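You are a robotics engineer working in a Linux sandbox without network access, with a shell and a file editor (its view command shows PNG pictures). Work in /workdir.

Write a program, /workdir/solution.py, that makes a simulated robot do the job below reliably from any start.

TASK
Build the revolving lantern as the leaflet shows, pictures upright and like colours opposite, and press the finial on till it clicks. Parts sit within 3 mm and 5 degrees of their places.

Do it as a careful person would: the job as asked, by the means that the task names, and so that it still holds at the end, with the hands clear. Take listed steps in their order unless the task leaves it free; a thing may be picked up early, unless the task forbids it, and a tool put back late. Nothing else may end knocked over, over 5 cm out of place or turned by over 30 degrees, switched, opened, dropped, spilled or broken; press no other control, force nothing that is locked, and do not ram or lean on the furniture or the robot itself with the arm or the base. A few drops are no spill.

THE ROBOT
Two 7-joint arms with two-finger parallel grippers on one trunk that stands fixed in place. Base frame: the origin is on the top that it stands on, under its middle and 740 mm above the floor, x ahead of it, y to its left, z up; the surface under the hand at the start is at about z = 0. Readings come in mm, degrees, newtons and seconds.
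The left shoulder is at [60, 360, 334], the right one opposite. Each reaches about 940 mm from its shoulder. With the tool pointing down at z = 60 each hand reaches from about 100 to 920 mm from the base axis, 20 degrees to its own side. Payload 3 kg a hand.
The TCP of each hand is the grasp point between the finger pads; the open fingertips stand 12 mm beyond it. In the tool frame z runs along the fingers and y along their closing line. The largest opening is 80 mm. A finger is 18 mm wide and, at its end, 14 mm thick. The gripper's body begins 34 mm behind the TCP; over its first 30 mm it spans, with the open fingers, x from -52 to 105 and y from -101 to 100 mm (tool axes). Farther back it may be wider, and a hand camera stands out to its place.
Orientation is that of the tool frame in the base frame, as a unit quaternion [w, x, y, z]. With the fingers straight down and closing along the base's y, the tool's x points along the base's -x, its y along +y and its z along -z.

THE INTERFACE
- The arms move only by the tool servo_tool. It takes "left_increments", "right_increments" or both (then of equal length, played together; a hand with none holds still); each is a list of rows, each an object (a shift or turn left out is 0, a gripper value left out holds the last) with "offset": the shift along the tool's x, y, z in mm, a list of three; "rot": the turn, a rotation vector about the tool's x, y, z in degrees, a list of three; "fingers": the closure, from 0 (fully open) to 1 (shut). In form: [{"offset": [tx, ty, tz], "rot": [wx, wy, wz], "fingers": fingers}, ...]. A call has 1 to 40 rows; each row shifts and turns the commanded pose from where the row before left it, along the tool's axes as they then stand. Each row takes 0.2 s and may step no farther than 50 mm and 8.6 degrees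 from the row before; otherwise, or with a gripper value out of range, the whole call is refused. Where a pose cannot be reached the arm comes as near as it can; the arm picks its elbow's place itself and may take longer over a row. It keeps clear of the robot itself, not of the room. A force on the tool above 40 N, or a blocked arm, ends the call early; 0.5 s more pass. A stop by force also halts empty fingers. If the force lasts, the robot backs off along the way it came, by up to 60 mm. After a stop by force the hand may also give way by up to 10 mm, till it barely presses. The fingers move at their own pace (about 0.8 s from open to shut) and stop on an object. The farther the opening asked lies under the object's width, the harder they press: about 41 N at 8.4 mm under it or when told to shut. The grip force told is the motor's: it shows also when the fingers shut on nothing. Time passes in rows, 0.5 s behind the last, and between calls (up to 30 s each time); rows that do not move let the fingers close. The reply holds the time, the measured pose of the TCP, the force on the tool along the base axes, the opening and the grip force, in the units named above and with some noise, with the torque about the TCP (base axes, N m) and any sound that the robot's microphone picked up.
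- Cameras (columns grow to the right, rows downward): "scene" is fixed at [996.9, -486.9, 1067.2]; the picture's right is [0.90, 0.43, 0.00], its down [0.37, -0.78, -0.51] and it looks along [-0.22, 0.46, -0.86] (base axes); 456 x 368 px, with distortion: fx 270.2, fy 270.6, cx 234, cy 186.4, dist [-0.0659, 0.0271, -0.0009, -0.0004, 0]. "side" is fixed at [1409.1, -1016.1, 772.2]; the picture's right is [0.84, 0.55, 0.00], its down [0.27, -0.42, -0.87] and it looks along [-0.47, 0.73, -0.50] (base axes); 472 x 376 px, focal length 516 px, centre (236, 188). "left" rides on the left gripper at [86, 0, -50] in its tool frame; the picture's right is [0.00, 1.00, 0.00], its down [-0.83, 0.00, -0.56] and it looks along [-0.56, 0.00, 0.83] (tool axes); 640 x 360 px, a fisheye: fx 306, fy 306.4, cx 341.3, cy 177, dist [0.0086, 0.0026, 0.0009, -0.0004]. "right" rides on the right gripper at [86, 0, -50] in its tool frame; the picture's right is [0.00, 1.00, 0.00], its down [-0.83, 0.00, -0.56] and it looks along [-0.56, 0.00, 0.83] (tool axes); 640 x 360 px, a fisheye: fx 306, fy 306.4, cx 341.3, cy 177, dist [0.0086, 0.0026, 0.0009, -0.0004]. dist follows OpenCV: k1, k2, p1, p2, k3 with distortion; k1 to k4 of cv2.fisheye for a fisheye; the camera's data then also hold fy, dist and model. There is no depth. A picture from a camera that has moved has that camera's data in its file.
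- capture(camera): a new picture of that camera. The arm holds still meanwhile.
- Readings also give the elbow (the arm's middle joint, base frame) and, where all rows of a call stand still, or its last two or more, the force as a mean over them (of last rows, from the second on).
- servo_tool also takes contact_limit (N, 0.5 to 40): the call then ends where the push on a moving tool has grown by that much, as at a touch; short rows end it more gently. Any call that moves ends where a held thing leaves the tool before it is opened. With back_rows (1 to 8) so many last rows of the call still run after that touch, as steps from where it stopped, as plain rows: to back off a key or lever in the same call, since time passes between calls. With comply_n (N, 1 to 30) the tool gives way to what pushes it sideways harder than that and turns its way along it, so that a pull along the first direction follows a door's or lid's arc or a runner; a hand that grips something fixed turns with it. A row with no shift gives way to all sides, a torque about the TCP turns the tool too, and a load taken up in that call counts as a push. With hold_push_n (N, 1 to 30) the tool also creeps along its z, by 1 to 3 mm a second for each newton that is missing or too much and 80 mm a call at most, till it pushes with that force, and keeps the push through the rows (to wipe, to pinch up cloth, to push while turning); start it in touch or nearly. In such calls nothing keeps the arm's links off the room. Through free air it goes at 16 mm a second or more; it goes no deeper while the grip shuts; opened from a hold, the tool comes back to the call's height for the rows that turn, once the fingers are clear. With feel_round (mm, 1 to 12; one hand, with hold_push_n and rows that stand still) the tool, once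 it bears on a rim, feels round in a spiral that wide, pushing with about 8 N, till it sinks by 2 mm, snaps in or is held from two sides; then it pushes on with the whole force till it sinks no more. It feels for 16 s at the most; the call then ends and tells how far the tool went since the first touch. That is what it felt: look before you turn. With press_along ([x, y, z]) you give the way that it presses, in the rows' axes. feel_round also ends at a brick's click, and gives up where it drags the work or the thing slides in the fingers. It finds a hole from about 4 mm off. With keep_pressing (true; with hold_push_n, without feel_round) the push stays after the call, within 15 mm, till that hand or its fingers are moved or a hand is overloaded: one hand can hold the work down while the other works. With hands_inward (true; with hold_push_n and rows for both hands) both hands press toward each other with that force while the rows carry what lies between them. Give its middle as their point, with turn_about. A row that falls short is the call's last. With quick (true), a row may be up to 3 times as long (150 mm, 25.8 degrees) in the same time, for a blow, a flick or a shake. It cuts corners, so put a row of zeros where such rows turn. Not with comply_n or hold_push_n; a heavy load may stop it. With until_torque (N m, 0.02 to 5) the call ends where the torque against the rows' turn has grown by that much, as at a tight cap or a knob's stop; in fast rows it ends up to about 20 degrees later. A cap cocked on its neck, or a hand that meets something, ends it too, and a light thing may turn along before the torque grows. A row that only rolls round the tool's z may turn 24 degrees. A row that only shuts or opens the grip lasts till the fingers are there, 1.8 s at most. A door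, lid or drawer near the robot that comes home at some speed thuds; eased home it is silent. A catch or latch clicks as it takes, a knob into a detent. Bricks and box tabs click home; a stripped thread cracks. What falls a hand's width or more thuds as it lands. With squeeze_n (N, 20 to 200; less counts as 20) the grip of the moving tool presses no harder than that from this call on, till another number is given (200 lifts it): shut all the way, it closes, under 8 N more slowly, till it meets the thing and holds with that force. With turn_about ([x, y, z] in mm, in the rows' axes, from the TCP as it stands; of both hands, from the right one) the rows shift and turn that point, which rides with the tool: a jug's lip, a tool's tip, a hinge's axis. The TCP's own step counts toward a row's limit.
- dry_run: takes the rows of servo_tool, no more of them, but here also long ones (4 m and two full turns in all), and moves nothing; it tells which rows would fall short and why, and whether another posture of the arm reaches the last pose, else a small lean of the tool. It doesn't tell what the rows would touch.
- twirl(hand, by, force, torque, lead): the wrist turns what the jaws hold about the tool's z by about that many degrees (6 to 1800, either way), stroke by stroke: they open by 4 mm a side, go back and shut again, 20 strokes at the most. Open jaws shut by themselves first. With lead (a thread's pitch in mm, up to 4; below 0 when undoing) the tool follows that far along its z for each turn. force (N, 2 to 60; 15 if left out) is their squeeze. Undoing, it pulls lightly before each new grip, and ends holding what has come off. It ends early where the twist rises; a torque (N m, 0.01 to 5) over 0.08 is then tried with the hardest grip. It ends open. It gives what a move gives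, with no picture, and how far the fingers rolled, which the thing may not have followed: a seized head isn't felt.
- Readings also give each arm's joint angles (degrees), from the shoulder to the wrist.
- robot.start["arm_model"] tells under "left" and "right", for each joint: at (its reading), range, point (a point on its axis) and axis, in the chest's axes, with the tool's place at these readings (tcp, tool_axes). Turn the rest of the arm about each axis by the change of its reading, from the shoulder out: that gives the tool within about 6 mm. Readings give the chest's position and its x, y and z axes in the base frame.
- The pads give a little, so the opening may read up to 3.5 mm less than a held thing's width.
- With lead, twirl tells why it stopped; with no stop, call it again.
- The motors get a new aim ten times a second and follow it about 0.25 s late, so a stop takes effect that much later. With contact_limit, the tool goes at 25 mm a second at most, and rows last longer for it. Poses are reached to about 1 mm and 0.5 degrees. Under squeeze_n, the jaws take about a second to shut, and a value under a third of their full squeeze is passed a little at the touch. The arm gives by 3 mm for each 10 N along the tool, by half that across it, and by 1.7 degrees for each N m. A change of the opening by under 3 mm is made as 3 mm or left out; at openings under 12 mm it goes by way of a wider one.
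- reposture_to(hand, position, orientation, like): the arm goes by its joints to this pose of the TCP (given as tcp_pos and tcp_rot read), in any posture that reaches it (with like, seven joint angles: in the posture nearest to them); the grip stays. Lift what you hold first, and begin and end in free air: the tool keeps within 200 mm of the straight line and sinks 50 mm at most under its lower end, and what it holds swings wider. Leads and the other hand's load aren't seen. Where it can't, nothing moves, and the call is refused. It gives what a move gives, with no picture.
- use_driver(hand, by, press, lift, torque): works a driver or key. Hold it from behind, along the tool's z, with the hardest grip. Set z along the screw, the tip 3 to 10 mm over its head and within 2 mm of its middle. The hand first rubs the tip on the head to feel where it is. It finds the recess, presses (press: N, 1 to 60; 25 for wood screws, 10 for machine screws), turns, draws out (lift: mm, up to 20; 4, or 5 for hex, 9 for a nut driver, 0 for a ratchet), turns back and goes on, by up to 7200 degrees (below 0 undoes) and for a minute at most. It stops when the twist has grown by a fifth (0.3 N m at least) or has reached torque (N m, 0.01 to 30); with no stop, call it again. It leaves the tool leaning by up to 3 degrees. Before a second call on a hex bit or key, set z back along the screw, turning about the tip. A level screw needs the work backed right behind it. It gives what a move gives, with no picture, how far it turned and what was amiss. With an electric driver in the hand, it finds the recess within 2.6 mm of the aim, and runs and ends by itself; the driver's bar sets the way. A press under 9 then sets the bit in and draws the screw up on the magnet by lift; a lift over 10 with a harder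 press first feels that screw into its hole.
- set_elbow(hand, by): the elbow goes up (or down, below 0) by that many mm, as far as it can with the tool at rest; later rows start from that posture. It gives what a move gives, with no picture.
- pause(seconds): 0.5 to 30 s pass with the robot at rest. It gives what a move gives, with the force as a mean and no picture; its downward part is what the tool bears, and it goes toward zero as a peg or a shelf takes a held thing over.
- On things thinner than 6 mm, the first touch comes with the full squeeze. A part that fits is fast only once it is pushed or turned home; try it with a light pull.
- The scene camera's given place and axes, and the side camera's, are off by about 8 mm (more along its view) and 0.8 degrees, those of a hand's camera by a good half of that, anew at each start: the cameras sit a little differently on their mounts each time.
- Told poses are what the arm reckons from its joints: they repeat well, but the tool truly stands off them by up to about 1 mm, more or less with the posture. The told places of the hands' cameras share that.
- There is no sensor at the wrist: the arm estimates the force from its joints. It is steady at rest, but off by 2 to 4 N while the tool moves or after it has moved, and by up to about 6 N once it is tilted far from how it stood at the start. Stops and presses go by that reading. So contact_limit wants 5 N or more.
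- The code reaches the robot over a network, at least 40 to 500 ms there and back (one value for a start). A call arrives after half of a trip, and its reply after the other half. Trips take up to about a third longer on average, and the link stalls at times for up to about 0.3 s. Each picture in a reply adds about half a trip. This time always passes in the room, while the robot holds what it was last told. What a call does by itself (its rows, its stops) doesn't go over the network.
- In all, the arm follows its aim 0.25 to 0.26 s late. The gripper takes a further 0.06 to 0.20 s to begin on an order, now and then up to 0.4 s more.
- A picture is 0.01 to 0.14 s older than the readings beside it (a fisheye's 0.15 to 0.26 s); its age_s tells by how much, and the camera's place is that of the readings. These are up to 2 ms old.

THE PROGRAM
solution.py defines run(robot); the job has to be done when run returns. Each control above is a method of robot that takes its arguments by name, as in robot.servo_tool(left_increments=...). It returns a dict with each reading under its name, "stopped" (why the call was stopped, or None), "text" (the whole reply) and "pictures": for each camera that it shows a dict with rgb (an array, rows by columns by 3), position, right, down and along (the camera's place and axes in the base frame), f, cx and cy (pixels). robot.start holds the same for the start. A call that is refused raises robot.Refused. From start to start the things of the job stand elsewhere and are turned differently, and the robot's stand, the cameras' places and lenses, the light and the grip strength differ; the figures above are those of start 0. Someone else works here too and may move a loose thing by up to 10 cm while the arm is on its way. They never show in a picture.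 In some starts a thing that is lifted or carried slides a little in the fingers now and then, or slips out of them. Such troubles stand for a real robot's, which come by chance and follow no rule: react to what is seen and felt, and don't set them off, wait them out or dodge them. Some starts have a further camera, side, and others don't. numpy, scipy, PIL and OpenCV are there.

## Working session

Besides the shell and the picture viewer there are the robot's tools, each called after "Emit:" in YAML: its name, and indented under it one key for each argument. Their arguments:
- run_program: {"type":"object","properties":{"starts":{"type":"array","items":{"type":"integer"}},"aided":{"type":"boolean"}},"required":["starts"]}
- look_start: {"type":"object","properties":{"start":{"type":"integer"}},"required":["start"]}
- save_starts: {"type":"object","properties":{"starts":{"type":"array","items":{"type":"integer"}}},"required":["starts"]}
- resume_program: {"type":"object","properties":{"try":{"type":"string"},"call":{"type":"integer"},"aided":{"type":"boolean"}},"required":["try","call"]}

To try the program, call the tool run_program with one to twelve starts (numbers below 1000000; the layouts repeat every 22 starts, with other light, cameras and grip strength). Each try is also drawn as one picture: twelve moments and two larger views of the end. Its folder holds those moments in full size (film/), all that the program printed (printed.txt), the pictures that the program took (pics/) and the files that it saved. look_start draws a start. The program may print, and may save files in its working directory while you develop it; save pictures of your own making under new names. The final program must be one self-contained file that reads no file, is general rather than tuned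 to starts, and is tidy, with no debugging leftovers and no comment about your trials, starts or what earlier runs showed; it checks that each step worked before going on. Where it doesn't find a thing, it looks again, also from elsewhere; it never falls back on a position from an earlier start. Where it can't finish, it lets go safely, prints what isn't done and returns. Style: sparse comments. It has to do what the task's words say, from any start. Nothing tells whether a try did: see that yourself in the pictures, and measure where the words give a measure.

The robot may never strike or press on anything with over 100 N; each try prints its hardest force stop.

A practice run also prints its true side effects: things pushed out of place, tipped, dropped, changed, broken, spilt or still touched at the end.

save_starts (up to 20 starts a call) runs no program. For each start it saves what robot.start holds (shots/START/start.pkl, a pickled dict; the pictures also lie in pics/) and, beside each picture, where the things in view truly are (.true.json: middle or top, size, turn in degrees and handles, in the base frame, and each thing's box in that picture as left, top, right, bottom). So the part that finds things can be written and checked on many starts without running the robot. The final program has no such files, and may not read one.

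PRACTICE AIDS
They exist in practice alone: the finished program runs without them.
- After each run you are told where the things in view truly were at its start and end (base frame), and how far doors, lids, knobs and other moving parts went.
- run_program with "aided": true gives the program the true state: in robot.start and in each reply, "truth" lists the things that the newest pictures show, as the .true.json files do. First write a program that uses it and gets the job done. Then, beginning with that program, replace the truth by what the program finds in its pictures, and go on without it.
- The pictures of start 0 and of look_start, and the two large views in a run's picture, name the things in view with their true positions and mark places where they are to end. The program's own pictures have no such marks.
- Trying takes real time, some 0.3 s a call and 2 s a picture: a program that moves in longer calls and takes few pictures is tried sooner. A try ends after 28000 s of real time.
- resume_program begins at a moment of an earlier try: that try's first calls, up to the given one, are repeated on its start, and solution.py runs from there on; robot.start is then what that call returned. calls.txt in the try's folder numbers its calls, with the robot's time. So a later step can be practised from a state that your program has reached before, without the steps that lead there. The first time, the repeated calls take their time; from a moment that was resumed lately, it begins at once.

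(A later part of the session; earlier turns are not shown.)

```bash
cd /workdir; cat src/a_geom.py src/b_arm.py src/c_parts.py src/h_plan.py
```

```text
"""Builds the revolving lantern with two arms and their hand cameras (mm, degrees, base frame)."""
import itertools
from collections import namedtuple

import cv2
import numpy as np
from scipy.optimize import least_squares
from scipy.spatial.transform import Rotation

HANDS = ('right', 'left')
OTHER = {'right': 'left', 'left': 'right'}
UP = np.array([0., 0., 1.])


class Failed(Exception):
    """A step could not be done."""


class Refusal(Failed):
    """The robot would not make a move."""


class NoWay(Failed):
    """No clear way leads to a pose."""


class Lost(Failed):
    """A thing was searched for in vain."""


class Missing(Failed):
    """A thing is not where it should be."""

    def __init__(self, name, how='is not where it was'):
        super().__init__(f'the {kind_of(name)} {how}')
        self.name = name


# ---------------------------------------------------------------- poses

def pose(x=0., y=0., z=0., yaw=0., pitch=0., roll=0.):
    T = np.eye(4)
    T[:3, :3] = Rotation.from_euler('ZYX', [yaw, pitch, roll], degrees=True).as_matrix()
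    T[:3, 3] = x, y, z
    return T


def twist(d):
    T = np.eye(4)
    T[:3, :3] = Rotation.from_rotvec(d[3:], degrees=True).as_matrix()
    T[:3, 3] = d[:3]
    return T


def moved(T, shift):
    T = np.array(T)
    T[..., :3, 3] += shift
    return T


def apply(T, points):
    return np.asarray(points, float) @ T[:3, :3].T + T[:3, 3]


def inv(T):
    return np.linalg.inv(T)


def unit(v):
    return v / (np.linalg.norm(v, axis=-1, keepdims=True) + 1e-12)


def dot(a, b):
    return (a * b).sum(-1)


def yaw_of(T):
    return np.degrees(np.arctan2(T[1, 0], T[0, 0]))


def lean_of(T):
    return np.degrees(np.arccos(np.clip(T[2, 2], -1, 1)))


def rotvec(R):
    return Rotation.from_matrix(R).as_rotvec(degrees=True)


def tool_pose(point, heading, tilt=0., spin=0.):
    """Fingers leaning by tilt toward heading; with no spin the camera rides on the upper side."""
    return pose(*point, heading, 180 - tilt) @ pose(yaw=180 + spin)


# ---------------------------------------------------------------- arm model

LINKS = ((0, 0, 0), (0, 0, -90), (0, 316, 90), (82.5, 0, 90), (-82.5, 384, -90), (0, 0, 90), (88, 0, 90))
TOOL_LENGTH = 207.
STRAIGHT_ELBOW = np.arctan2(82.5, 316) + np.arctan2(82.5, 384)


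class Arm:
    def __init__(self, hand, chest):
        self.hand = hand
        s = self.side = 1 if hand == 'right' else -1
        self.shoulder = np.array(chest, float) + [60, -360 * s, 0]
        self.signs = np.array([s, 1, s, -1, s, -1, s])
        self.zero = np.array([0, 0, 0, 0, 0, 180, 0])
        self.low = np.radians([-156, -92, -156, -166, -156, 10, -45 * s - 154])
        self.high = np.radians([156, 92, 156, -35, 156, 200, -45 * s + 154])
        # Balls (x, y, z, radius) that cover the links, by the frame that they ride on.
        self.link_balls = {
            2: [(0, 0, -190, 75), (0, 0, -100, 75), (40, 0, -20, 85)],
            3: [(0, 0, 45, 75), (0, 0, -45, 75), (-70, 50, 0, 78)],
            4: [(0, 0, -275, 64), (0, 0, -228, 64), (0, 60 * s, -185, 44), (0, 80 * s, -150, 37),
                (0, 85 * s, -120, 36), (0, 85 * s, -90, 37), (0, 85 * s, -55, 44), (0, 82 * s, 0, 57),
                (0, 38 * s, 0, 57), (0, -6 * s, 0, 57)],
            7: [(0, 0, -228, 54), (0, 0, -190, 54)]}
        body = [(x, y, -46, 15) for x in (-11, 11) for y in np.linspace(-90, 90, 13)]
        body += [(0, y, -70, 27) for y in np.linspace(-79, 79, 9)]
        body += [(0, y, -90, 28) for y in np.linspace(-77, 77, 7)]
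        body += [(x, y, -62, 18) for x in (-16, 16) for y in (-30, -10, 10, 30)]
        body += [(-42, y, z, 14) for y in (-8, 8) for z in (-53, -71)]
        body += [(x, y, z, 15) for x in (85, 100) for y in (-7, 7) for z in (-58, -73)]
        body += [(40, 0, -88, 20), (62, 0, -80, 20), (0, 0, -128, 50), (0, 0, -155, 50),
                 (0, -68 * s, -134, 33), (0, 65 * s, -120, 18), (0, 90 * s, -120, 18)]
        self.body_balls = np.array(body, float)

    def from_readings(self, angles):
        return np.radians(self.zero + self.signs * np.array(angles, float))

    def to_readings(self, q):
        return ((np.degrees(q) - self.zero) * self.signs).tolist()

    def frames(self, q):
        q = np.atleast_2d(q)
        T, out = moved(np.eye(4), self.shoulder), []
        for (a, d, alpha), angle in zip(LINKS, q.T):
            turn = np.tile(np.eye(4), (len(q), 1, 1))
            turn[:, 0, 0] = turn[:, 1, 1] = np.cos(angle)
            turn[:, 1, 0] = np.sin(angle)
            turn[:, 0, 1] = -turn[:, 1, 0]
            turn[:, 2, 3] = d
            T = T @ pose(a, roll=alpha) @ turn
            out.append(T)
        return np.stack(out + [T @ pose(z=TOOL_LENGTH, yaw=180)], 1)

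    def allows(self, q):
        return ((q > self.low) & (q < self.high)).all(-1)

    def may_reach(self, T):
        flange = T[:, :3, 3] - TOOL_LENGTH * T[:, :3, 2] - self.shoulder
        along = dot(flange, T[:, :3, 2])
        return np.hypot(np.sqrt(np.abs(dot(flange, flange) - along**2)) - 88, along) < 718

    def solve(self, T, swivel):
        """Joints for tool poses T with the elbow swung sideways by swivel; nan where out of reach."""
        upper, fore = np.hypot(316, 82.5), np.hypot(384, 82.5)
        axis = T[:, :3, 2]
        flange = T[:, :3, 3] - TOOL_LENGTH * axis - self.shoulder
        forearm = unit(flange) - .5 * UP
        swivel = np.radians(swivel)[:, None]
        for _ in range(12):
            wrist = flange - 88 * unit(forearm - dot(forearm, axis)[:, None] * axis)
            d = np.linalg.norm(wrist, axis=1, keepdims=True)
            u = wrist / d
            across = unit(np.cross(UP, u))
            v = np.cos(swivel) * np.cross(u, across) + np.sin(swivel) * across
            rise = np.arccos(np.clip((upper**2 + d**2 - fore**2) / (2 * upper * d), -1, 1)) + np.arctan2(82.5, 316)
            fall = np.arccos(np.clip((fore**2 + d**2 - upper**2) / (2 * fore * d), -1, 1)) + np.arctan2(82.5, 384)
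            forearm = np.cos(fall) * u - np.sin(fall) * v
        z3, x3 = np.cos(rise) * u + np.sin(rise) * v, np.sin(rise) * u - np.cos(rise) * v
        back = np.where(dot(z3[:, :2], u[:, :2]) < 0, -1, 1)
        q = np.zeros((len(T), 7))
        q[:, 0] = np.arctan2(back * z3[:, 1], back * z3[:, 0])
        q[:, 1] = back * np.arccos(z3[:, 2])
        local = np.einsum('nji,nj->ni', self.frames(q)[:, 2, :3, :3], x3)
        q[:, 2] = np.arctan2(local[:, 1], local[:, 0])
        q[:, 3] = -(rise + fall)[:, 0]
        R = self.frames(q)[:, 3, :3, :3].transpose(0, 2, 1) @ T[:, :3, :3]
        q[:, 4] = np.arctan2(-R[:, 2, 2], R[:, 0, 2])
        q[:, 5] = np.arccos(np.clip(-R[:, 1, 2], -1, 1))
        middle = (self.low[6] + self.high[6]) / 2
        q[:, 6] = (np.arctan2(R[:, 1, 1], -R[:, 1, 0]) - middle + np.pi) % (2 * np.pi) - np.pi + middle
        miss = np.linalg.norm(self.frames(q)[:, 7, :3, 3] - T[:, :3, 3], axis=1)
        q[(miss > .5) | ~self.allows(q)] = np.nan
        return q

    def follow(self, q, T, steps):
        """Joints after a straight servo move from q to the tool poses T; nan where it falls short."""
        lost = np.isnan(q[:, 0])
        q = np.where(lost[:, None], (self.low + self.high) / 2, q)
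        for left in list(range(steps, 0, -1)) + [1]:
            F = self.frames(q)
            axes, tcp = F[:, :7, :3, 2], F[:, 7, :3, 3]
            J = np.concatenate([np.cross(axes, tcp[:, None] - F[:, :7, :3, 3]) / 300, axes], 2)
            turn = np.radians(rotvec(T[:, :3, :3] @ F[:, 7, :3, :3].transpose(0, 2, 1)))
            error = np.hstack([(T[:, :3, 3] - tcp) / 300, turn])[..., None] / left
            q = q + (J @ np.linalg.solve(J.transpose(0, 2, 1) @ J + 1e-5 * np.eye(6), error))[..., 0]
            lost |= ~self.allows(q)
        q[lost | (np.abs(error).max((1, 2)) > .02)] = np.nan
        return q

    def hand_balls(self, gap):
        rows = [(x, 7, z, 6.5) for x in (-3, 3) for z in (5.5, -3)] + [(0, 11, -14, 10), (0, 15, -26, 11)]
        fingers = [(x, s * (gap / 2 + y), z, r) for x, y, z, r in rows for s in (-1, 1)]
        return np.vstack([fingers, self.body_balls])

    def balls(self, q, tool_balls=None):
        F = self.frames(q)
        parts = list(self.link_balls.items()) + ([] if tool_balls is None else [(7, tool_balls)])
        return np.concatenate([placed_balls(F[:, i], np.array(b, float)) for i, b in parts], 1)


def placed_balls(T, balls):
    centres = balls[:, :3] @ T[:, :3, :3].transpose(0, 2, 1) + T[:, None, :3, 3]
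    return np.concatenate([centres, np.broadcast_to(balls[:, 3:], centres.shape[:2] + (1,))], 2)


Solid = namedtuple('Solid', 'form pose half paint')


def clearances(solids, balls, cap=60.):
    """Gap between each ball (x, y, z, radius) and the nearest solid."""
    flat = np.ascontiguousarray(balls.reshape(-1, 4).T, np.float32)
    best = np.full(flat.shape[1], cap, np.float32)
    low, high = (flat[:3] - flat[3]).min(1, initial=1e6) - cap, (flat[:3] + flat[3]).max(1, initial=-1e6) + cap
    for s in solids:
        R, origin = s.pose[:3, :3].astype(np.float32), s.pose[:3, 3:].astype(np.float32)
        extent = np.abs(R) @ s.half
        if (origin[:, 0] + extent < low).any() or (origin[:, 0] - extent > high).any():
            continue
        d = np.abs(R.T @ (flat[:3] - origin)) - s.half[:, None].astype(np.float32)
        near = np.flatnonzero(np.maximum(np.maximum(d[0], d[1]), d[2]) - flat[3] < best)
        r = 0 if s.form == 'box' else s.half[0]
        x, y, z = d[0, near] + r, d[1, near] + r, d[2, near]
        side = np.hypot(np.maximum(x, 0), np.maximum(y, 0)) + np.minimum(np.maximum(x, y), 0) - r
        full = np.hypot(np.maximum(side, 0), np.maximum(z, 0)) + np.minimum(np.maximum(side, z), 0)
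        if s.form == 'ball':
            full = np.sqrt(x * x + y * y + (z + r)**2) - r
        best[near] = np.minimum(best[near], full - flat[3, near])
    return best.reshape(balls.shape[:-1])


def cast(solids, eye, rays):
    """Distance along each ray to each solid; inf where it misses."""
    out = np.full((len(solids), len(rays)), np.inf)
    for row, s in zip(out, solids):
        o, d = (eye - s.pose[:3, 3]) @ s.pose[:3, :3], rays @ s.pose[:3, :3] + 1e-12
        enter, leave = ((-np.sign(d) * s.half - o) / d).max(1), ((np.sign(d) * s.half - o) / d).min(1)
        if s.form != 'box':
            n = 2 if s.form == 'rod' else 3
            a, b = dot(d[:, :n], d[:, :n]), d[:, :n] @ o[:n]
            root = b * b - a * (o[:n] @ o[:n] - s.half[0]**2)
            half = np.sign(root) * np.sqrt(np.abs(root))
            enter, leave = np.maximum(enter, (-b - half) / a), np.minimum(leave, (-b + half) / a)
        hit = (enter < leave) & (enter > 0)
        row[hit] = enter[hit]
    return out


# ---------------------------------------------------------------- parts

def box(hx, hy, z0, z1, x=0., y=0., paint=None):
    return Solid('box', pose(x, y, (z0 + z1) / 2), np.array([hx, hy, (z1 - z0) / 2]), paint)


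def rod(r, z0, z1, paint=None):
    return box(r, r, z0, z1, paint=paint)._replace(form='rod')


def ball(r, z, paint=None):
    return box(r, r, z - r, z + r, paint=paint)._replace(form='ball')


def slope(x0, z0, x1, z1, half_width, paint=None):
    T = pose((x0 + x1) / 2, 0, (z0 + z1) / 2, pitch=np.degrees(np.arctan2(x1 - x0, z1 - z0)))
    return Solid('box', T, np.array([2, half_width, np.hypot(x1 - x0, z1 - z0) / 2]), paint)


CORNERS = ((53, 53), (-53, 53), (-53, -53), (53, -53))
POST_SLOTS = (-40, 0, 40, 80)
PANEL_SLOTS = (-55.5, -18.5, 18.5, 55.5)

# A part has its origin in the middle of its lowest face; the outlines of painted solids are looked for.
SHAPES = {
    'base': [box(70, 70, 0, 18, paint='lacquer'), rod(24.5, 18, 21.8, 'lacquer'), rod(24.5, 21.8, 22, 'gold')]
    + [box(4.5, 4.5, 18, 18.05, x, y, 'dark') for x, y in CORNERS],
    'light': [rod(20, 0, 16.5), rod(20, 16.5, 18, 'ivory'), rod(3.3, 18, 18.05, 'dark')],
    'spindle': [rod(3, 0, 81, 'wood'), rod(7, 12, 27, 'wood')],
    'drum': [rod(34, 0, 54), rod(33, 54, 54.1, 'fan'), rod(7, 54, 72, 'red')],
    'post': [box(4, 4, 5, 127, paint='wood'), box(3, 3, 1, 131, paint='vague'), box(2, 2, 0, 132, paint='wood'),
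             box(7.8, 7.8, 11, 121, paint='wood')],
    'panel': [box(48, 2, 0, 109, paint='print'), box(48, 2, 108.9, 109.05, paint='red')],
    'frame': [box(70, 16.85, 0, 12, 0, s, 'lacquer') for s in (-53.15, 53.15)]
    + [box(16.85, 70, 0, 12, s, 0, 'lacquer') for s in (-53.15, 53.15)]
    + [box(4.8, 4.8, 12, 12.05, x, y, 'dark') for x, y in CORNERS],
    'roof': [box(35, 35, 0, 10), box(63, 63, 10, 12.8, paint='green'), box(50, 50, 12, 19, paint='vague'),
             box(31, 31, 19, 29, paint='vague'), box(13, 13, 35.5, 53, paint='red'), rod(2.9, 53, 61, 'gold')],
    'finial': [ball(9.6, 9.65, 'wood'), ball(6.1, 22.7, 'wood'), rod(9.1, 0, 2.5, 'wood'), rod(10.2, 3, 10, 'wood')],
    'post stand': [box(100, 30, 0, 18, paint='wood')],
    'panel stand': [box(45, 75, 0, 26, paint='wood')],
    'unknown': [box(260, 1200, 0, 270, 700)],
    'leaflet': [slope(95, 1, -55, 264, 210, 'paper'), slope(-94, 0, -57, 262, 128),
                box(96, 210, 0, 4, paint='paper')],
}
# Flat marks that are looked for as well.
MARKS = {'panel': [mark for y in (-2, 2) for s in (-1, 1) for mark in (
             box(0, 0, 5.2, 103.8, 40.7 * s, y, 'line'), box(40.7, 0, *[54.5 + 49.3 * s] * 2, 0, y, 'line'))],
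         'finial': [rod(3.2, -.05, 0, 'black')]}
LOOKS = {kind: shape + MARKS.get(kind, []) for kind, shape in SHAPES.items()}


def kind_of(name):
    return name.split('#')[0]


def placed(T, solids):
    return [s._replace(pose=T @ s.pose) for s in solids]


def solids_of(name, T):
    return placed(T, SHAPES[kind_of(name)])


# ---------------------------------------------------------------- planning

SWIVELS = np.arange(-60, 61, 15.)
FINGER_BALLS = 12


def cover(solids, radius=8.):
    """Balls that fill the given solids."""
    balls = []
    for s in solids:
        r = min(radius, max(s.half.min(), 4))
        inner = np.maximum(s.half - r, 0)
        points = grid(*(np.linspace(-h, h, int(np.ceil(h / 9)) + 1) for h in inner))
        if s.form != 'box':
            points[:, :2] *= np.minimum(1, inner[0] / (np.hypot(*points[:, :2].T) + 1e-9))[:, None]
        balls.append(np.c_[apply(s.pose, points), np.full(len(points), r)])
    return np.vstack(balls)


def rate(arm, poses, ways, gap, solids, now):
    """How well the arm goes straight from each tool pose along each of the ways, and the joints at the first way's end.

    The score is 0 where the arm falls short or touches a solid."""
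    scores, starts = np.zeros(len(poses)), np.zeros((len(poses), 7))
    ways = np.array([np.broadcast_to(way, (len(poses), 3)) for way in ways])
    steps = (np.linalg.norm(ways, axis=2).max(1) // 25).astype(int) + 1
    level_jaws = np.abs(poses[:, 2, 1]) < .2
    index, room = np.flatnonzero(level_jaws & arm.may_reach(poses)), np.full(len(poses), 30.)
    for way, t in [(ways[0], 0)] + [(way, (i + 1) / n) for way, n in zip(ways, steps) for i in range(n)]:
        gaps = clearances(solids, placed_balls(moved(poses[index], t * way[index]), arm.hand_balls(gap)), 15)
        body = np.where(gaps[:, :FINGER_BALLS].min(1) > .5, gaps[:, FINGER_BALLS:].min(1), 0)
        room[index] = np.minimum(room[index], 2 * body)
        index = index[room[index] > 0]
    if not len(index):
        return scores, starts
    index, swivel = np.repeat(index, len(SWIVELS)), np.tile(SWIVELS, len(index))
    room, joints = room[index], arm.solve(poses[index], swivel)[None]
    for leg in range(len(ways) + 1):
        if leg:
            goals = moved(poses[index], ways[leg - 1, index])
            joints = np.concatenate([joints, arm.follow(joints[0], goals, steps[leg - 1])[None]])
        keep = ~np.isnan(joints[leg, :, 0])
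        if keep.any():
            room[keep] = np.minimum(room[keep], clearances(solids, arm.balls(joints[leg, keep]), 30).min(1))
        keep &= room > 0
        if not keep.any():
            return scores, starts
        index, swivel, room, joints = index[keep], swivel[keep], room[keep], joints[:, keep]
    bend = -np.degrees(joints[:, :, 3].max(0))
    ease = np.exp(-np.abs(swivel) / 250 - np.abs(joints[1] - now).max(1) / 25) * (.4 + .6 * ramp(bend, 35, 60))
    score = (1 - np.exp(-(room / 8)**1.6)) * ease
    order = np.argsort(score)
    scores[index[order]], starts[index[order]] = score[order], joints[1, order]
    return scores, starts


def waypoints(arm, start, goal, count=900):
    """Joint poses above and around the way from start to goal, the nearer ones first."""
    random, spread = np.random.default_rng(0), np.linspace(0, 1, count)[:, None]
    vias = start + random.choice([0, .25, .5, .75, 1], (count, 1), p=[.27, .14, .18, .14, .27]) * (goal - start)
    vias = np.clip(vias + random.normal(0, [.3, .3, .3, .4, .7, .7, .7], (count, 7)) * spread, arm.low, arm.high)
    aside = random.normal([-.3, 0, 0], [.4, .4, 0], (count, 3)) * random.choice([0, 1, 1], (count, 1))
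    rise = random.uniform(20, np.minimum(60 + 900 * spread, 300))
    vias = arm.follow(vias, moved(arm.frames(vias)[:, 7], rise * (UP + aside)), 4)
    return vias[~np.isnan(vias[:, 0])]


def route(arm, start, goal, tool_balls, solids, margin):
    """Joint poses that lead from start to goal in straight legs, clear of the solids; None if none do."""
    ends = np.array([start, goal])
    end_tcp = arm.frames(ends)[:, 7, :3, 3]
    end_room = clearances(solids, arm.balls(ends, tool_balls), 40).min(1)

    def free(q):
        # The margin is less near the two ends, where things may be close.
        near = np.linalg.norm(arm.frames(q)[:, 7, None, :3, 3] - end_tcp, axis=2) / 8 + end_room - 2
        return clearances(solids, arm.balls(q, tool_balls), margin + 1).min(1) > np.minimum(margin, near.min(1))

    def clear(a, b):
        q = np.linspace(a, b, int(np.abs(a - b).max() / .03) + 6)
        return free(q[2::5]).all() and free(q).all()

    def shortened(way):
        if len(way) < 3:
            return way
        k = next(k for k in range(len(way) - 1, 0, -1) if k == 1 or clear(way[0], way[k]))
        return way[:1] + shortened(way[k:])

    if clear(start, goal):
        return [start, goal]
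    # Two trees of ways grow from the ends till they share a pose.
    vias, trees = waypoints(arm, start, goal), ([[start]], [[goal]])
    for via in vias[free(vias)][:250]:
        for tree in trees:
            nearest = sorted(tree[1:], key=lambda way: np.linalg.norm(way[-1] - via) + len(way) / 4)[:2]
            for way in tree[:1] + nearest:
                if clear(way[-1], via):
                    tree.append(way + [via])
                    break
        if all(tree[-1][-1] is via for tree in trees):
            return shortened(trees[0][-1] + trees[1][-1][-2::-1])
    return None
```

```bash
cd /workdir; cat dev/mk.sh; cat dev/mock.py; cat dev/ev.sh; cat dev/lg.sh; cat dev/x3.py; cat dev/hooks.py
```

```text
#!/bin/bash
export OMP_NUM_THREADS=1 OPENBLAS_NUM_THREADS=1; cd /workdir/dev; a=(); b=(); i=0
for s in "$@"; do if (( i++ % 2 )); then b+=($s); else a+=($s); fi; done
python mock.py ${a[@]} > /tmp/a.txt 2>&1 & sleep 2; python mock.py ${b[@]} > /tmp/b.txt 2>&1; wait; cat /tmp/a.txt /tmp/b.txt | sort -n -s
# kinematic dry run of the whole plan, no pictures
import build,sys
build.load('/workdir/dev/hooks.py')
from data import *
import sol,time
from feas2 import scene
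LOG=[]
sol.log=lambda *a: LOG.append(' '.join(map(str,a)))
sol.checkpoint=lambda *a: None
def clutter(s):
    fn=rundir(s)+'/clutter.pkl'
    if not os.path.exists(fn): pickle.dump([tuple(c) for c in Maps(survey(s),scene(s).solids(),(500,920),(-560,560)).clutter()],open(fn,'wb'))
    return [Solid(*c) for c in pickle.load(open(fn,'rb'))]
class Rob:
    class Refused(Exception): pass
class Mock(Builder):
    def __init__(self,s):
        r=Rob(); r.start=pickle.load(open(f'/workdir/shots/{s%22}/start.pkl','rb')); super().__init__(r); self.scene=scene(s%22)
        if s>=22:
            g=np.random.default_rng(s)
            for _ in range(200):
                n=LOOSE[g.integers(8)]; d=np.r_[g.uniform(-70,70,2),0]; T=moved(self.scene.poses[n],d)
                b=cover(solids_of(n,T))
                if 480<b[:,0].min() and b[:,0].max()<925 and clearances(self.scene.solids([n]+self.scene.riders(n)),b).min()>12: self.scene.move(n,T); LOG.append(f'MOVED {n} {d}'); break
        self.q={h:self.posture(h,*PARKING) for h in HANDS}; self.g=dict.fromkeys(HANDS,80.); self.homes=dict(self.scene.poses)
        P=sorted(self.parts('panel'),key=lambda n:self.scene.poses[n][0,3]); self.yellow={P[1],P[3]}; self.n=0; self.clutter=clutter(s%22); self.room=(99,)
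    def tool(self,h): return self.arms[h].frames(self.q[h])[0,7]
    def joints(self,h): return self.q[h]
    def gap(self,h): return self.g[h]
    def call(self,control,**k):
        self.n+=1
        if control=='reposture_to': self.q[k['hand']]=self.arms[k['hand']].from_readings(k['like'])
    def glide(self,h,T,*a,**k):
        self.n+=1; q=self.arms[h].follow(self.q[h][None],T[None],6)[0]
        if np.isnan(q[0]): LOG.append(f'SHORTFALL {h} {T[:3,3]}'); raise Failed('falls short')
        self.q[h]=q; c=clearances(self.scene.solids(),self.arms[h].balls(q)).min(); self.room=min(self.room,(round(float(c)),LOG[-1][:18]))
    def fingers(self,h,g,**k): self.g[h]=g or (14 if self.loads[OTHER[h]] else HANDLING[kind_of(self.target)].width)
    def grasp(self,g): self.target=g.name; super().grasp(g)
    def locate(self,*a): pass
    def look(self,*a,**k): pass
    def measure_load(self,*a): pass
    def force(self,h): return 0
    def seek(self,*a): pass
    def check(self,*a): pass
    def find_finial(self,*a): pass
    def press(self,*a): self.clicked=True
    def sight(self,h,*a,**k): return self.loads[h[0]].in_hand
if __name__=='__main__':
  for s in map(int,sys.argv[1:]):
    LOG.clear(); b=Mock(s); t=time.time(); end='ok'
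    try: b.build(); b.withdraw()
    except Failed as e: end=f'FAILED {e}'
    open(f'/tmp/mock{s}.txt','w').write('\n'.join(LOG))
    out=[]
    for l in LOG:
        w=l.split()
        if w[0]=='JOB': out.append(f'{w[1][:2]}{w[2][0]}{w[6]}:{w[4].lstrip("0")}')
        elif w[0] in('DRAG','STROKE','TROUBLE','SHORTFALL','MOVED'): out.append('<'+' '.join(w if w[0]!='STROKE' else [w[0],w[2][:4]]+w[-4:])[:60]+'>')
        elif w[0]=='RAKE': out.append(f'<RAKE {w[1]} {float(w[2]):.2f}>')
        elif w[:2]==['NOTE','witness']: out.append('w'+w[2].lstrip('0'))
        elif w[0]=='ROUTE' and (w[2]!='25' or int(w[3])>3): out.append(f'[m{w[2]}/{w[3]}]')
        elif w[0]=='carry': out.append('<carry>')
    print(s,end,b.room,f'{time.time()-t:.0f}s',' '.join(out),flush=True)
#!/bin/bash
# events of runs, compact
for r in "$@"; do echo "#### $r"; python - "$r" <<'PY'
import sys,re
out=[]
for i,l in enumerate(open(f'/workdir/runs/{sys.argv[1]}/log.txt'),1):
    w=l.split()
    if not w: continue
    if w[0]=='JOB': out.append(f'\n{i}:{w[1]} {w[2][0]}{w[3]} s{w[4]} t{w[6]}')
    elif w[0]=='SHORT': out.append(f'S{float(w[2]):.1f}')
    elif w[0]=='CHECK': out.append('C'+w[1]+re.sub(r'\s+',' ',l[l.index('['):l.index(']')+1]))
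    elif w[0]=='NOTE' and w[1] in('witness','refused'): out.append(w[1][0]+w[2])
    elif w[0]=='PUSHED': out.append(f'P{float(w[2]):.1f}')
    elif w[0] in('TROUBLE','DRAG','RAKE','STROKE','Traceback','NOTE'): out.append(f'<{i}:'+' '.join(w)[:75]+'>')
    elif w[0]=='ROUTE' and w[2]!='25': out.append(f'[m{w[2]}/{w[3]}]')
    elif w[0]=='carry': out.append(f'<{i}:carry>')
    elif 'EXTRA' in l and 'stopped in' not in l: out.append(f'<{i}:'+l.split('EXTRA')[1].strip()[:60]+'>')
print(' '.join(out))
PY
done
#!/bin/bash
# short log: no pauses/repos/plain servos
sed -n "${2:-1,\$}p" /workdir/runs/$1/log.txt | grep -v -E "\] (pause|repos)|^  view|servo .  p" | sed -e 's/the force on the tool changed.*//' -e "s/'contact_limit'/cl/" | cut -c1-190
_begin, _run = Builder.begin, run
def begin(self):
    if 'BLOB' in globals(): restore(self, BLOB)
    else:
        _begin(self); checkpoint(self, 'survey')
        log('SCENE', {n: (T[:3, 3].round(1).tolist(), round(yaw_of(T), 1)) for n, T in self.scene.poses.items()}, self.yellow)
Builder.begin = begin
def run(robot):
    try: _run(robot)
    except Exception:
        log(traceback.format_exc()); print('EXC', traceback.format_exc()[-300:])
    dump()


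import pickle, time, traceback, base64, zlib
np.set_printoptions(precision=2, suppress=True, linewidth=200)
VIEWS, FITS, NCALL, LAST = [], [], [0], [0]
def log(*a): print(*a, file=open('log.txt', 'a'))
def v6(T): return np.r_[T[:3, 3], rotvec(T[:3, :3])]
_call = Body.call
KNOWN = set()
def call(self, control, **kw):
    r = _call(self, control, **kw); NCALL[0] += 1; LAST[0] = NCALL[0]
    h = kw.get('hand') or ('left' if 'left_increments' in kw else 'right' if 'right_increments' in kw else getattr(self, 'lasthand', 'right'))
    self.lasthand = h
    o = {k: v for k, v in kw.items() if k not in ('hand', 'position', 'orientation', 'like', 'left_increments', 'right_increments', 'seconds')}
    extra = {k: v for k, v in self.state.items() if not k.startswith(('left_', 'right_', 'chest')) and 'joints allow' not in k and not k.startswith('stopped') and k not in ('time_s', 'text', 'stopped', 'pictures', 'truth', 'stops so far')}
    log(f"  [{NCALL[0]} {self.state['time_s']}] {control[:5]} {h[0]} {o or ''} p{self.tool(h)[:3,3]} F{self.force(h)} M{np.array(self.state[h+'_moment'])} g{self.gap(h)} {(r or '')[:75]} {('EXTRA ' + str(extra)) if extra else ''}")
    if 'like' in kw and np.abs(np.array(kw['like']) - self.state[h + '_joint angles']).max() > 6: log('NOTE posture', (np.array(kw['like']) - self.state[h + '_joint angles']).round())
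    print(NCALL[0], self.state['text'], file=open('text.txt', 'a'))
    return r
Body.call = call
_look = Body.look
def look(self, hand, *a, **k):
    v = _look(self, hand, *a, **k); NCALL[0] += 1; v.index = len(VIEWS); VIEWS.append(v); log(f'  view {v.index} {hand}'); return v
Body.look = look
_fit = fit
def fit(views, shape, T, spread, others, pivot=None, *a, **k):
    kind = ([n for n, s in [*SHAPES.items(), *LOOKS.items()] if s is shape] + ['lantern'])[0]
    X, share = _fit(views, shape, T, spread, others, pivot, *a, **k)
    if len(views) < 10 and all(hasattr(v, 'index') for v in views) and (kind != 'leaflet'):
        P = T if pivot is None else pivot
        FITS.append(([v.index for v in views], kind, T, X, share, others, spread, pivot, [tuple(s) for s in shape]))
        log(f'  fit {len(FITS)-1} {kind} v{[v.index for v in views]} share {share:.2f} d{v6(inv(P) @ X @ inv(T) @ P)} at {X[:3,3]} yaw {yaw_of(X):.1f} lean {lean_of(X):.1f}')
    return X, share
def checkpoint(self, tag):
    d = {k: v for k, v in self.__dict__.items() if k not in ('robot', 'state', 'arms', 'scene')}
    d['loads'] = {h: l and tuple(l) for h, l in self.loads.items()}; d['clutter'] = [tuple(c) for c in self.clutter]
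    pickle.dump((d, self.scene.__dict__, LAST[0]), open(f'cp_{tag}.pkl', 'wb')); log(f'== {tag} call {LAST[0]} t {self.state["time_s"]}')
def restore(self, blob):
    d, sc, NCALL[0] = pickle.loads(zlib.decompress(base64.b64decode(blob)))
    self.__dict__.update(d); self.scene.__dict__.update(sc); self.loads = {h: l and Load(*l) for h, l in d['loads'].items()}
    self.clutter = [Solid(*c) for c in self.clutter]
def dump():
    vs = [dict({k: x for k, x in v.__dict__.items() if k not in ('maps', 'image', 'fingers')}, fingers=[tuple(s) for s in v.fingers], grey=np.median((v.rgb / (v.image + 1e-6)).reshape(-1, 3)[::7], 0)) for v in VIEWS]
    fs = [f[:5] + ([tuple(s) for s in f[5]],) + f[6:] for f in FITS]
    pickle.dump((vs, fs), open('fits.pkl', 'wb'))
```

```bash
cd /workdir; sed -n 100,230p runs/026_start36/log.txt | cut -c1-200
```

```text
  [77 151.9] servo r  p[550.9 -58.2  59.7] F[ 1.2 -0.8  0.5] M[ 0.24  0.   -0.26] g41.7  
  [78 153.2] pause r  p[550.9 -58.1  59.5] F[ 1.1 -0.8  0.5] M[ 0.23 -0.03 -0.26] g41.7  
  view 13 right
  fit 1 finial v[13] share 0.52 d[ 3.11 -0.74 -0.    0.   -0.   -1.7 ] at [557.6  -53.02  13.59] yaw 43.3 lean 109.0
  fit 2 finial v[13] share 0.16 d[-0.8  -1.22  0.    0.   -0.    7.76] at [542.99 -71.75  13.59] yaw -127.2 lean 109.0
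PLANS [('light', 'r', 0, 0.0)]
RAKE light 0.03829513024367576 ('left', 'post#0') 3
ROUTE right 25 1
  [80 156.8] repos r  p[ 614.3 -272.9  276. ] F[1.3 0.5 0.4] M[ 0.03  0.07 -0.05] g41.7  
  [81 159.1] repos r  p[ 519.5 -470.1  440. ] F[ 1.2 -0.1 -1.1] M[ 0.13 -0.03  0.01] g41.7  
  [82 160.7] servo l  p[520.4 469.4 439.5] F[-0.7  2.   0. ] M[-0.17  0.17  0.21] g30.3  
ROUTE left 25 2
  [83 163.9] repos l  p[609.4 454.3 373.3] F[-2.   0.8  0.7] M[ 0.08 -0.07  0.08] g30.3  
NOTE posture [ 6.  0. -7.  0.  1. -0. -1.]
  [84 166.1] repos l  p[684.  406.4 298.9] F[-1.9 -1.   0.4] M[0.09 0.04 0.  ] g30.3  
  [85 168.3] repos l  p[736.5 301.9 250.2] F[-1.7  1.1  0.9] M[-0.2   0.07  0.08] g30.3  
  [86 170.7] repos l  p[731.9 111.9 180. ] F[ 0.   0.2 -0.3] M[-0.05  0.1  -0.01] g30.3  
  [87 172.0] pause l  p[731.9 112.3 180. ] F[ 0.   0.2 -0.2] M[-0.04  0.08  0.  ] g30.3  
  view 14 left
  fit 3 post stand v[14] share 0.98 d[ 1.29 -0.01 -0.   -0.   -0.   -0.06] at [729.26 153.34  -0.  ] yaw 93.7 lean 0.0
  fit 4 post stand v[14] share 0.98 d[ 1.28  0.14 -0.   -0.    0.    5.93] at [729.25 153.35  -0.  ] yaw 93.7 lean 0.0
  fit 5 post stand v[14] share 0.98 d[ 1.3  -0.15 -0.   -0.   -0.   -6.06] at [729.27 153.37  -0.  ] yaw 93.7 lean 0.0
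  fit 6 post stand v[14] share 0.98 d[ 1.31  3.98 -0.   -0.    0.   -0.05] at [729.27 153.36  -0.  ] yaw 93.7 lean 0.0
  fit 7 post stand v[14] share 0.98 d[ 1.29 -4.   -0.   -0.   -0.   -0.06] at [729.26 153.35  -0.  ] yaw 93.7 lean 0.0
  fit 8 post v[14] share 0.26 d[ 0.01  0.01  0.   -0.15  0.22 -0.05] at [731.86 113.44   7.  ] yaw 93.7 lean 0.3
  [89 173.9] servo l  p[731.6 114.1 148.3] F[-1.6 -0.5  1. ] M[-0.06 -0.05 -0.16] g30.3  
  [90 176.0] servo l {'contact_limit': 8} p[731.8 113.  120. ] F[ 0.1 -0.5  1.5] M[-0.16  0.02  0.  ] g30.3  
  [91 177.4] servo l  p[731.6 112.8 119.8] F[-0.1 -0.5  1.4] M[-0.14  0.03  0.01] g16.0  
  [92 179.2] servo l  p[731.7 112.9 144.9] F[-1.7 -0.3 -0.1] M[-0.13 -0.05 -0.28] g16.0  
  [93 180.6] servo l  p[731.5 113.3 180.1] F[ 0.2 -1.  -0.3] M[ 0.06  0.06 -0.23] g16.0  
STROKE 0.13329963420396698 0.08935292767213802 [915.67 153.72   2.5 ] [-57.5  -99.59   0.  ]
ROUTE left 25 3
  [94 182.4] repos l  p[750.6 112.3 223.3] F[-1.8 -1.3  0.7] M[-0.12  0.08 -0.21] g16.0  
  [95 184.7] repos l  p[815.4 140.3 168.7] F[-0.5 -0.9 -0.1] M[-0.08  0.1   0.08] g16.0  
  [96 186.8] repos l  p[869.1 147.1 167. ] F[-1.1 -0.5  0.2] M[-0.27  0.04 -0.01] g16.0  
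  [97 188.8] repos l  p[915.8 154.2 224.2] F[-0.8  0.  -0.6] M[-0.07  0.13  0.01] g16.0  
  [98 190.0] repos l  p[915.7 153.7 177. ] F[0.7 0.8 0.1] M[-0.04  0.15  0.05] g16.0  
  [99 193.4] servo l {'contact_limit': 6} p[915.3 154.1 113.7] F[-0.7  1.1  0.6] M[-0.09  0.07  0.25] g16.0  
  [100 202.1] servo l {'contact_limit': 8} p[858.7  56.2 113.2] F[0.3 1.  1.2] M[0.   0.1  0.08] g16.0  
  [101 203.1] servo l  p[860.6  58.8 113.1] F[-0.4 -0.8 -0.8] M[-0.02 -0.1   0.33] g16.0  
  [102 204.9] servo l  p[861.   58.8 173.6] F[-0.6  0.9 -0.4] M[-0.18  0.1  -0.01] g16.0  
  [103 206.2] pause l  p[861.   58.7 173.6] F[-0.4  0.7 -0.1] M[-0.13  0.13 -0.01] g16.0  
  view 15 left
ROUTE left 25 1
  [105 208.7] repos l  p[843.9  68.9 233.2] F[ 0.6  0.1 -0.7] M[-0.01  0.13  0.01] g16.0  
  [106 210.7] repos l  p[819.6  86.3 288.7] F[0.7 0.4 0.7] M[0.   0.28 0.07] g16.0  
  [107 212.8] repos l  p[789.4 110.4 339.9] F[ 0.1  0.2 -0.1] M[-0.16  0.04 -0.02] g16.0  
  [108 214.1] pause l  p[789.4 110.2 339.6] F[ 0.   0.3 -0.1] M[-0.18  0.02 -0.03] g16.0  
  view 16 left
ROUTE left 25 1
  [110 217.7] repos l  p[520.9 469.9 440.2] F[-1.9 -0.1  0.1] M[0.03 0.13 0.05] g16.0  
ROUTE right 25 1
  [111 220.0] repos r  p[ 790.2 -109.3  339.6] F[1.5 1.2 0.3] M[-0.18 -0.04 -0.24] g41.7  
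  [112 221.3] pause r  p[ 790.2 -109.8  339.7] F[1.5 1.2 0.4] M[-0.17 -0.02 -0.21] g41.7  
  view 17 right
  fit 9 light v[15, 16, 17] share 0.11 d[-2.55 -9.47  0.    0.   -0.    0.  ] at [735.93 -80.    18.  ] yaw -2.6 lean 0.0
  fit 10 light v[15, 16, 17] share 0.83 d[-0.57  0.55 -0.    0.    0.    0.  ] at [845.81  32.78  -0.  ] yaw 0.0 lean 0.0
ROUTE left 25 1
  [114 225.5] repos l  p[610.5 446.5 363.8] F[-1.6  1.3  0.3] M[-0.17  0.09  0.13] g16.0  
  [115 227.8] repos l  p[682.1 394.  284.3] F[-3.8  3.   6.2] M[-0.15  0.42 -0.15] g16.0  
  [116 230.0] repos l  p[732.  290.7 224.8] F[-1.6  0.8  0.1] M[-0.09  0.07  0.01] g16.0  
NOTE refused 3
  [117 231.9] repos l  p[742.  212.2 202.2] F[-0.3  0.5  0. ] M[-0.21  0.29 -0.01] g16.0  
NOTE refused 2
  [118 233.5] repos l  p[740.2 164.8 192. ] F[-0.2 -0.5  2. ] M[-0.16  0.1   0.01] g16.0  
NOTE refused 1
NOTE refused 0
TROUBLE a move was refused: it found no way there; nothing moved
  [119 236.3] servo l  p[739.  165.2 241.6] F[-1.1 -0.8 -0.6] M[ 0.01 -0.09 -0.15] g16.0  
ROUTE left 25 1
NOTE refused 3
NOTE refused 2
  [120 238.0] repos l  p[738.2 152.1 226.3] F[-0.8  0.1  0.6] M[-0.11  0.14 -0.07] g16.0  
NOTE refused 1
NOTE refused 0
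TROUBLE a move was refused: it found no way there; nothing moved
  [121 240.4] servo l  p[738.4 152.4 259.4] F[-2.7 -1.2 -0.9] M[-0.06 -0.17 -0.32] g16.0  
ROUTE left 25 1
NOTE refused 3
NOTE refused 2
NOTE refused 1
  [122 242.4] repos l  p[738.  147.8 248.9] F[-2.  -0.4  0.2] M[ 0.02 -0.2  -0.19] g16.0  
NOTE refused 0
TROUBLE a move was refused: it found no way there; nothing moved
  [123 243.9] servo l  p[737.9 147.4 260.1] F[-1.4  0.3 -1. ] M[-0.05  0.   -0.38] g16.0  
ROUTE left 25 2
NOTE refused 3
NOTE refused 2
NOTE refused 1
  [124 246.1] repos l  p[734.6 146.3 255.7] F[-1.3 -1.4  0. ] M[ 0.04 -0.16 -0.21] g16.0  
NOTE refused 0
TROUBLE a move was refused: it found no way there; nothing moved
  [125 247.4] servo l  p[734.6 146.3 260.1] F[-1.1 -0.1 -0.5] M[-0.04 -0.1  -0.26] g16.0  
ROUTE left 25 2
NOTE refused 3
NOTE refused 2
NOTE refused 1
  [126 249.7] repos l  p[731.6 145.9 254.3] F[-2.4 -0.9  0.6] M[-0.03 -0.21 -0.12] g16.0  
NOTE refused 0
TROUBLE a move was refused: it found no way there; nothing moved
  [127 251.0] servo l  p[730.9 145.9 260.4] F[-2.  -1.3 -0.5] M[ 0.11 -0.07 -0.28] g16.0  
ROUTE left 25 2
NOTE refused 3
NOTE refused 2
NOTE refused 1
NOTE refused 0
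TROUBLE a move was refused: it found no way there; nothing moved
ROUTE right 25 1
  [128 255.5] repos r  p[ 520.8 -469.4  440.4] F[0.  1.  0.2] M[-0.11 -0.05 -0.09] g41.7  
ROUTE left 25 2
  [129 256.8] repos l  p[732.4 119.4 233.6] F[-1.1 -0.2  1.1] M[-0.12  0.08 -0.23] g16.0  
  [130 257.9] repos l  p[732.1 112.2 180. ] F[-0.6 -1.1  0.1] M[-0.01  0.01 -0.1 ] g16.0  
NOTE witness 0.25 [-102.15 -381.22  143.65]
ROUTE right 25 1
  [131 260.7] repos r  p[ 604.5 -173.1  243.9] F[0.5 1.  0.2] M[-0.07 -0.13 -0.12] g41.7  
  [132 262.0] pause r  p[ 604.5 -173.1  243.8] F[0.5 0.9 0.2] M[-0.07 -0.14 -0.09] g41.7  
  view 18 left
  view 19 right
  fit 11 lantern v[18] share 0.04 d[-0.   -0.3  -0.    0.   -0.    3.61] at [729.56 153.36  -0.  ] yaw 97.3 lean 0.0
  fit 12 lantern v[18] share 0.09 d[-0.05  4.11  0.02 -0.   -0.    4.53] at [725.16 153.03   0.02] yaw 98.3 lean 0.0
  [135 267.1] servo l {'contact_limit': 6} p[732.2 111.8 112.7] F[-0.9 -0.4  0.1] M[-0.11  0.09 -0.02] g16.0 stopped in row 16 (left hand): the force on the tool changed by as much as  
  [136 268.3] servo l  p[732.2 111.8 112.7] F[-0.9 -0.4  0. ] M[-0.11  0.09 -0.03] g29.9  
  [137 269.9] servo l  p[732.4 112.1 158. ] F[-0.5 -0.3  0.6] M[-0.1   0.09 -0.16] g29.9  
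ROUTE left 25 1
  [138 272.2] repos l  p[731.9 285.2 209.5] F[-2.3 -1.6  0.2] M[ 0.24 -0.07 -0.1 ] g29.9  
  [139 274.5] repos l  p[683.9 387.5 275.2] F[-0.4 -1.   1.7] M[0.25 0.1  0.13] g29.9  
  [140 276.7] repos l  p[611.4 443.5 362.4] F[-1.3  0.2 -0.3] M[0.13 0.14 0.04] g29.9  
  [141 278.9] repos l  p[519.7 469.9 439.7] F[-0.8 -0.2  0.5] M[ 0.26  0.13 -0.03] g29.9  
```

```bash
cd /workdir; ls runs/026_start36 runs/026_start36/film runs/026_start36/pics | head -80; cat runs/026_start36/printed.txt | head; sed -n '/^114 /,/^121 /p' runs/026_start36/text.txt | cut -c1-260 | grep -v right_ | head -70
```

```text
runs/026_start36:
calls.txt
cp_survey.pkl
film
film.png
fits.pkl
log.txt
pics
printed.txt
solution.py
text.txt

runs/026_start36/film:
00_0s.png
01_18s.png
02_35s.png
03_48s.png
04_67s.png
05_84s.png
06_124s.png
07_149s.png
08_176s.png
09_202s.png
10_238s.png
11_279s.png

runs/026_start36/pics:
000_left.json
000_left.png
000_right.json
000_right.png
000_scene.json
000_scene.png
000_side.json
000_side.png
017_right.json
017_right.png
022_right.json
022_right.png
027_right.json
027_right.png
030_right.json
030_right.png
035_right.json
035_right.png
039_right.json
039_right.png
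049_left.json
049_left.png
054_left.json
054_left.png
059_left.json
059_left.png
063_left.json
063_left.png
068_left.json
068_left.png
072_left.json
072_left.png
081_right.json
081_right.png
099_right.json
099_right.png
110_left.json
110_left.png
129_left.json
129_left.png
135_left.json
135_left.png
139_right.json
139_right.png
186_left.json
186_left.png
187_right.json
187_right.png
Not finished, since a move was refused: it found no way there; nothing moved. Not built in: light, spindle, drum, post, panel, frame, roof, finial.
the post stand is not where it was
114 time_s: 225.5
left_tcp_pos: [610.5, 446.5, 363.8]
left_tcp_rot: [-0.05, 0.324, 0.942, -0.077]
left_ft_force: [-1.6, 1.3, 0.3]
left_moment: [-0.17, 0.09, 0.13]
left_finger_gap: 16.0
left_gripper_force: 45.3
left_joint angles: [4.7, 6.3, -15.9, 104.5, 6.4, 79.0, -51.0]
left_elbow: [175.1, 373.0, 639.1]
chest position: [-0.0, 0.0, 334.1]
chest axes: [[1.0, 0.0, 0.0], [0.0, 1.0, 0.0], [0.0, 0.0, 1.0]]
115 time_s: 227.8
left_tcp_pos: [682.1, 394.0, 284.3]
left_tcp_rot: [-0.131, -0.11, 0.985, 0.012]
left_ft_force: [-3.8, 3.0, 6.2]
left_moment: [-0.15, 0.42, -0.15]
left_finger_gap: 16.0
left_gripper_force: 44.7
left_joint angles: [22.0, 27.9, -30.9, 88.8, 12.3, 82.3, 1.6]
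left_elbow: [271.0, 320.9, 579.9]
chest position: [-0.0, 0.0, 334.1]
chest axes: [[1.0, -0.0001, 0.0002], [0.0001, 1.0, 0.0001], [-0.0002, -0.0001, 1.0]]
116 time_s: 230.0
left_tcp_pos: [732.0, 290.7, 224.8]
left_tcp_rot: [-0.044, -0.477, 0.86, 0.177]
left_ft_force: [-1.6, 0.8, 0.1]
left_moment: [-0.09, 0.07, 0.01]
left_finger_gap: 16.0
left_gripper_force: 44.8
left_joint angles: [40.5, 49.2, -46.8, 74.3, 18.5, 84.1, 54.5]
left_elbow: [309.1, 226.0, 498.1]
chest position: [-0.0, 0.0, 334.1]
chest axes: [[1.0, -0.0001, 0.0], [0.0001, 1.0, 0.0], [0.0, 0.0, 1.0]]
117 time_s: 231.9
left_tcp_pos: [742.0, 212.2, 202.2]
left_tcp_rot: [0.066, -0.607, 0.759, 0.226]
left_ft_force: [-0.3, 0.5, 0.0]
left_moment: [-0.21, 0.29, -0.01]
left_finger_gap: 16.0
left_gripper_force: 45.0
left_joint angles: [49.6, 60.4, -55.1, 66.3, 22.2, 85.9, 80.2]
left_elbow: [304.9, 176.8, 449.0]
chest position: [-0.0, 0.0, 334.1]
chest axes: [[1.0, -0.0001, 0.0], [0.0001, 1.0, 0.0], [0.0, 0.0, 1.0]]
118 time_s: 233.5
left_tcp_pos: [740.2, 164.8, 192.0]
left_tcp_rot: [0.134, -0.657, 0.705, 0.231]
left_ft_force: [-0.2, -0.5, 2.0]
left_moment: [-0.16, 0.1, 0.01]
left_finger_gap: 16.0
left_gripper_force: 45.0
left_joint angles: [54.6, 66.7, -60.5, 62.3, 25.2, 87.1, 92.6]
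left_elbow: [296.0, 152.0, 422.0]
chest position: [-0.0, 0.0, 334.1]
chest axes: [[1.0, -0.0001, 0.0], [0.0001, 1.0, 0.0], [0.0, 0.0, 1.0]]
119 time_s: 236.3
left_tcp_pos: [739.0, 165.2, 241.6]
left_tcp_rot: [0.133, -0.657, 0.705, 0.231]
left_ft_force: [-1.1, -0.8, -0.6]
left_moment: [0.01, -0.09, -0.15]
left_finger_gap: 16.0
left_gripper_force: 45.1
left_joint angles: [54.1, 63.4, -61.4, 59.9, 23.2, 91.3, 91.8]
left_elbow: [295.1, 159.0, 440.1]
left joints allow a turn about the tool's z of: [320.0, -30.0]
chest position: [-0.0, 0.0, 334.1]
chest axes: [[1.0, 0.0, 0.0], [0.0, 1.0, 0.0], [0.0, 0.0, 1.0]]
120 time_s: 238.0
left_tcp_pos: [738.2, 152.1, 226.3]
left_tcp_rot: [0.151, -0.666, 0.694, 0.229]
```

```bash
cd /workdir; (bash dev/mk.sh $(seq 0 21) > /tmp/mockall.txt 2>&1 &) ; sleep 1; echo started
```

```text
started
```

View /workdir/runs/026_start36/film.png

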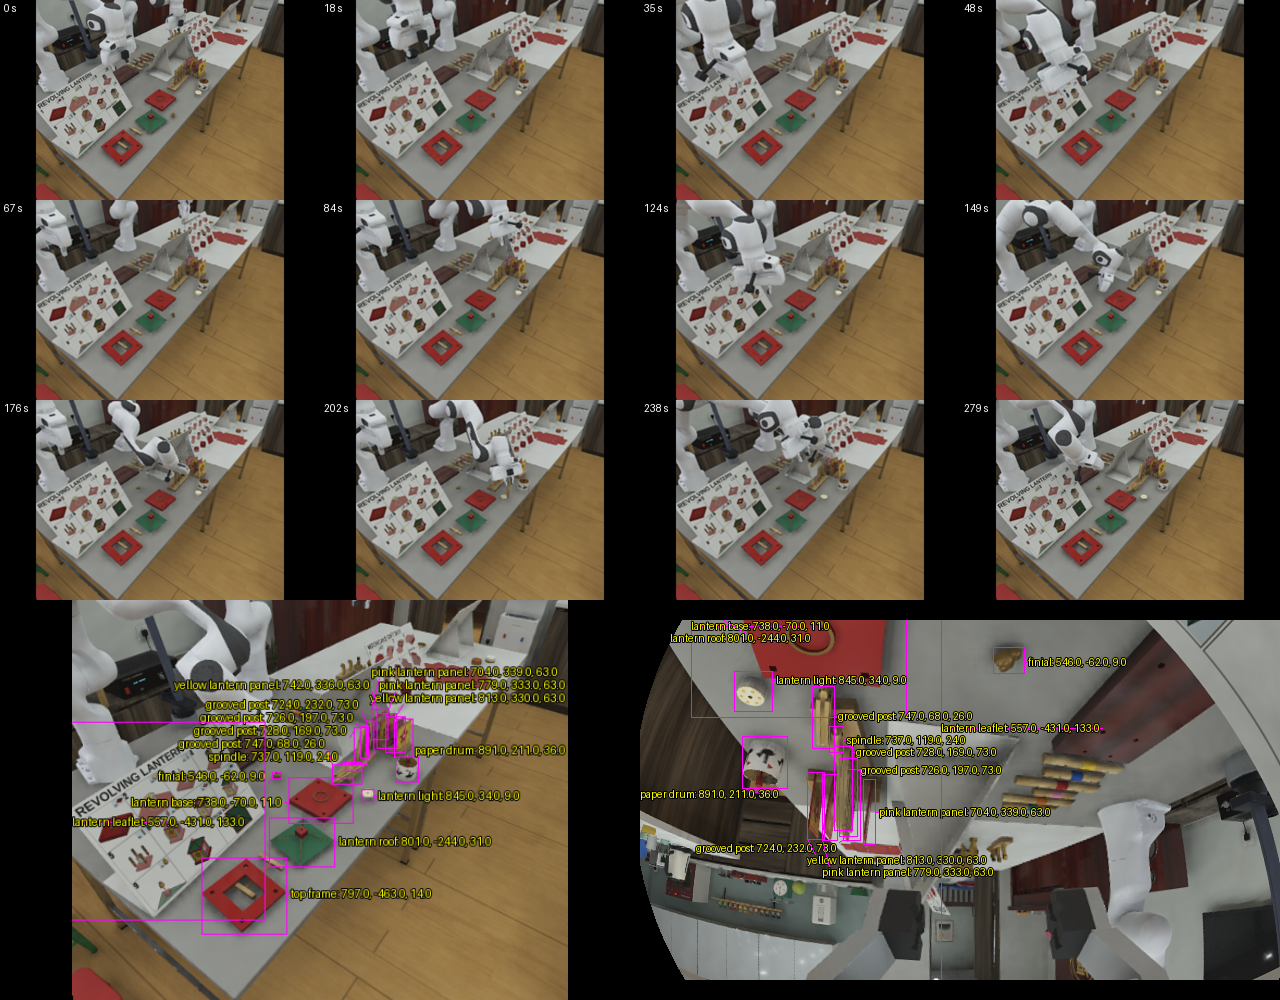

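```bash
cd /workdir; cat runs/026_start36/calls.txt | sed -n 135,165p | cut -c1-330
```

```text
135 267.1 s servo_tool
136 268.3 s servo_tool
137 269.9 s servo_tool
138 272.2 s reposture_to
139 274.5 s reposture_to
140 276.7 s reposture_to
141 278.9 s reposture_to
```

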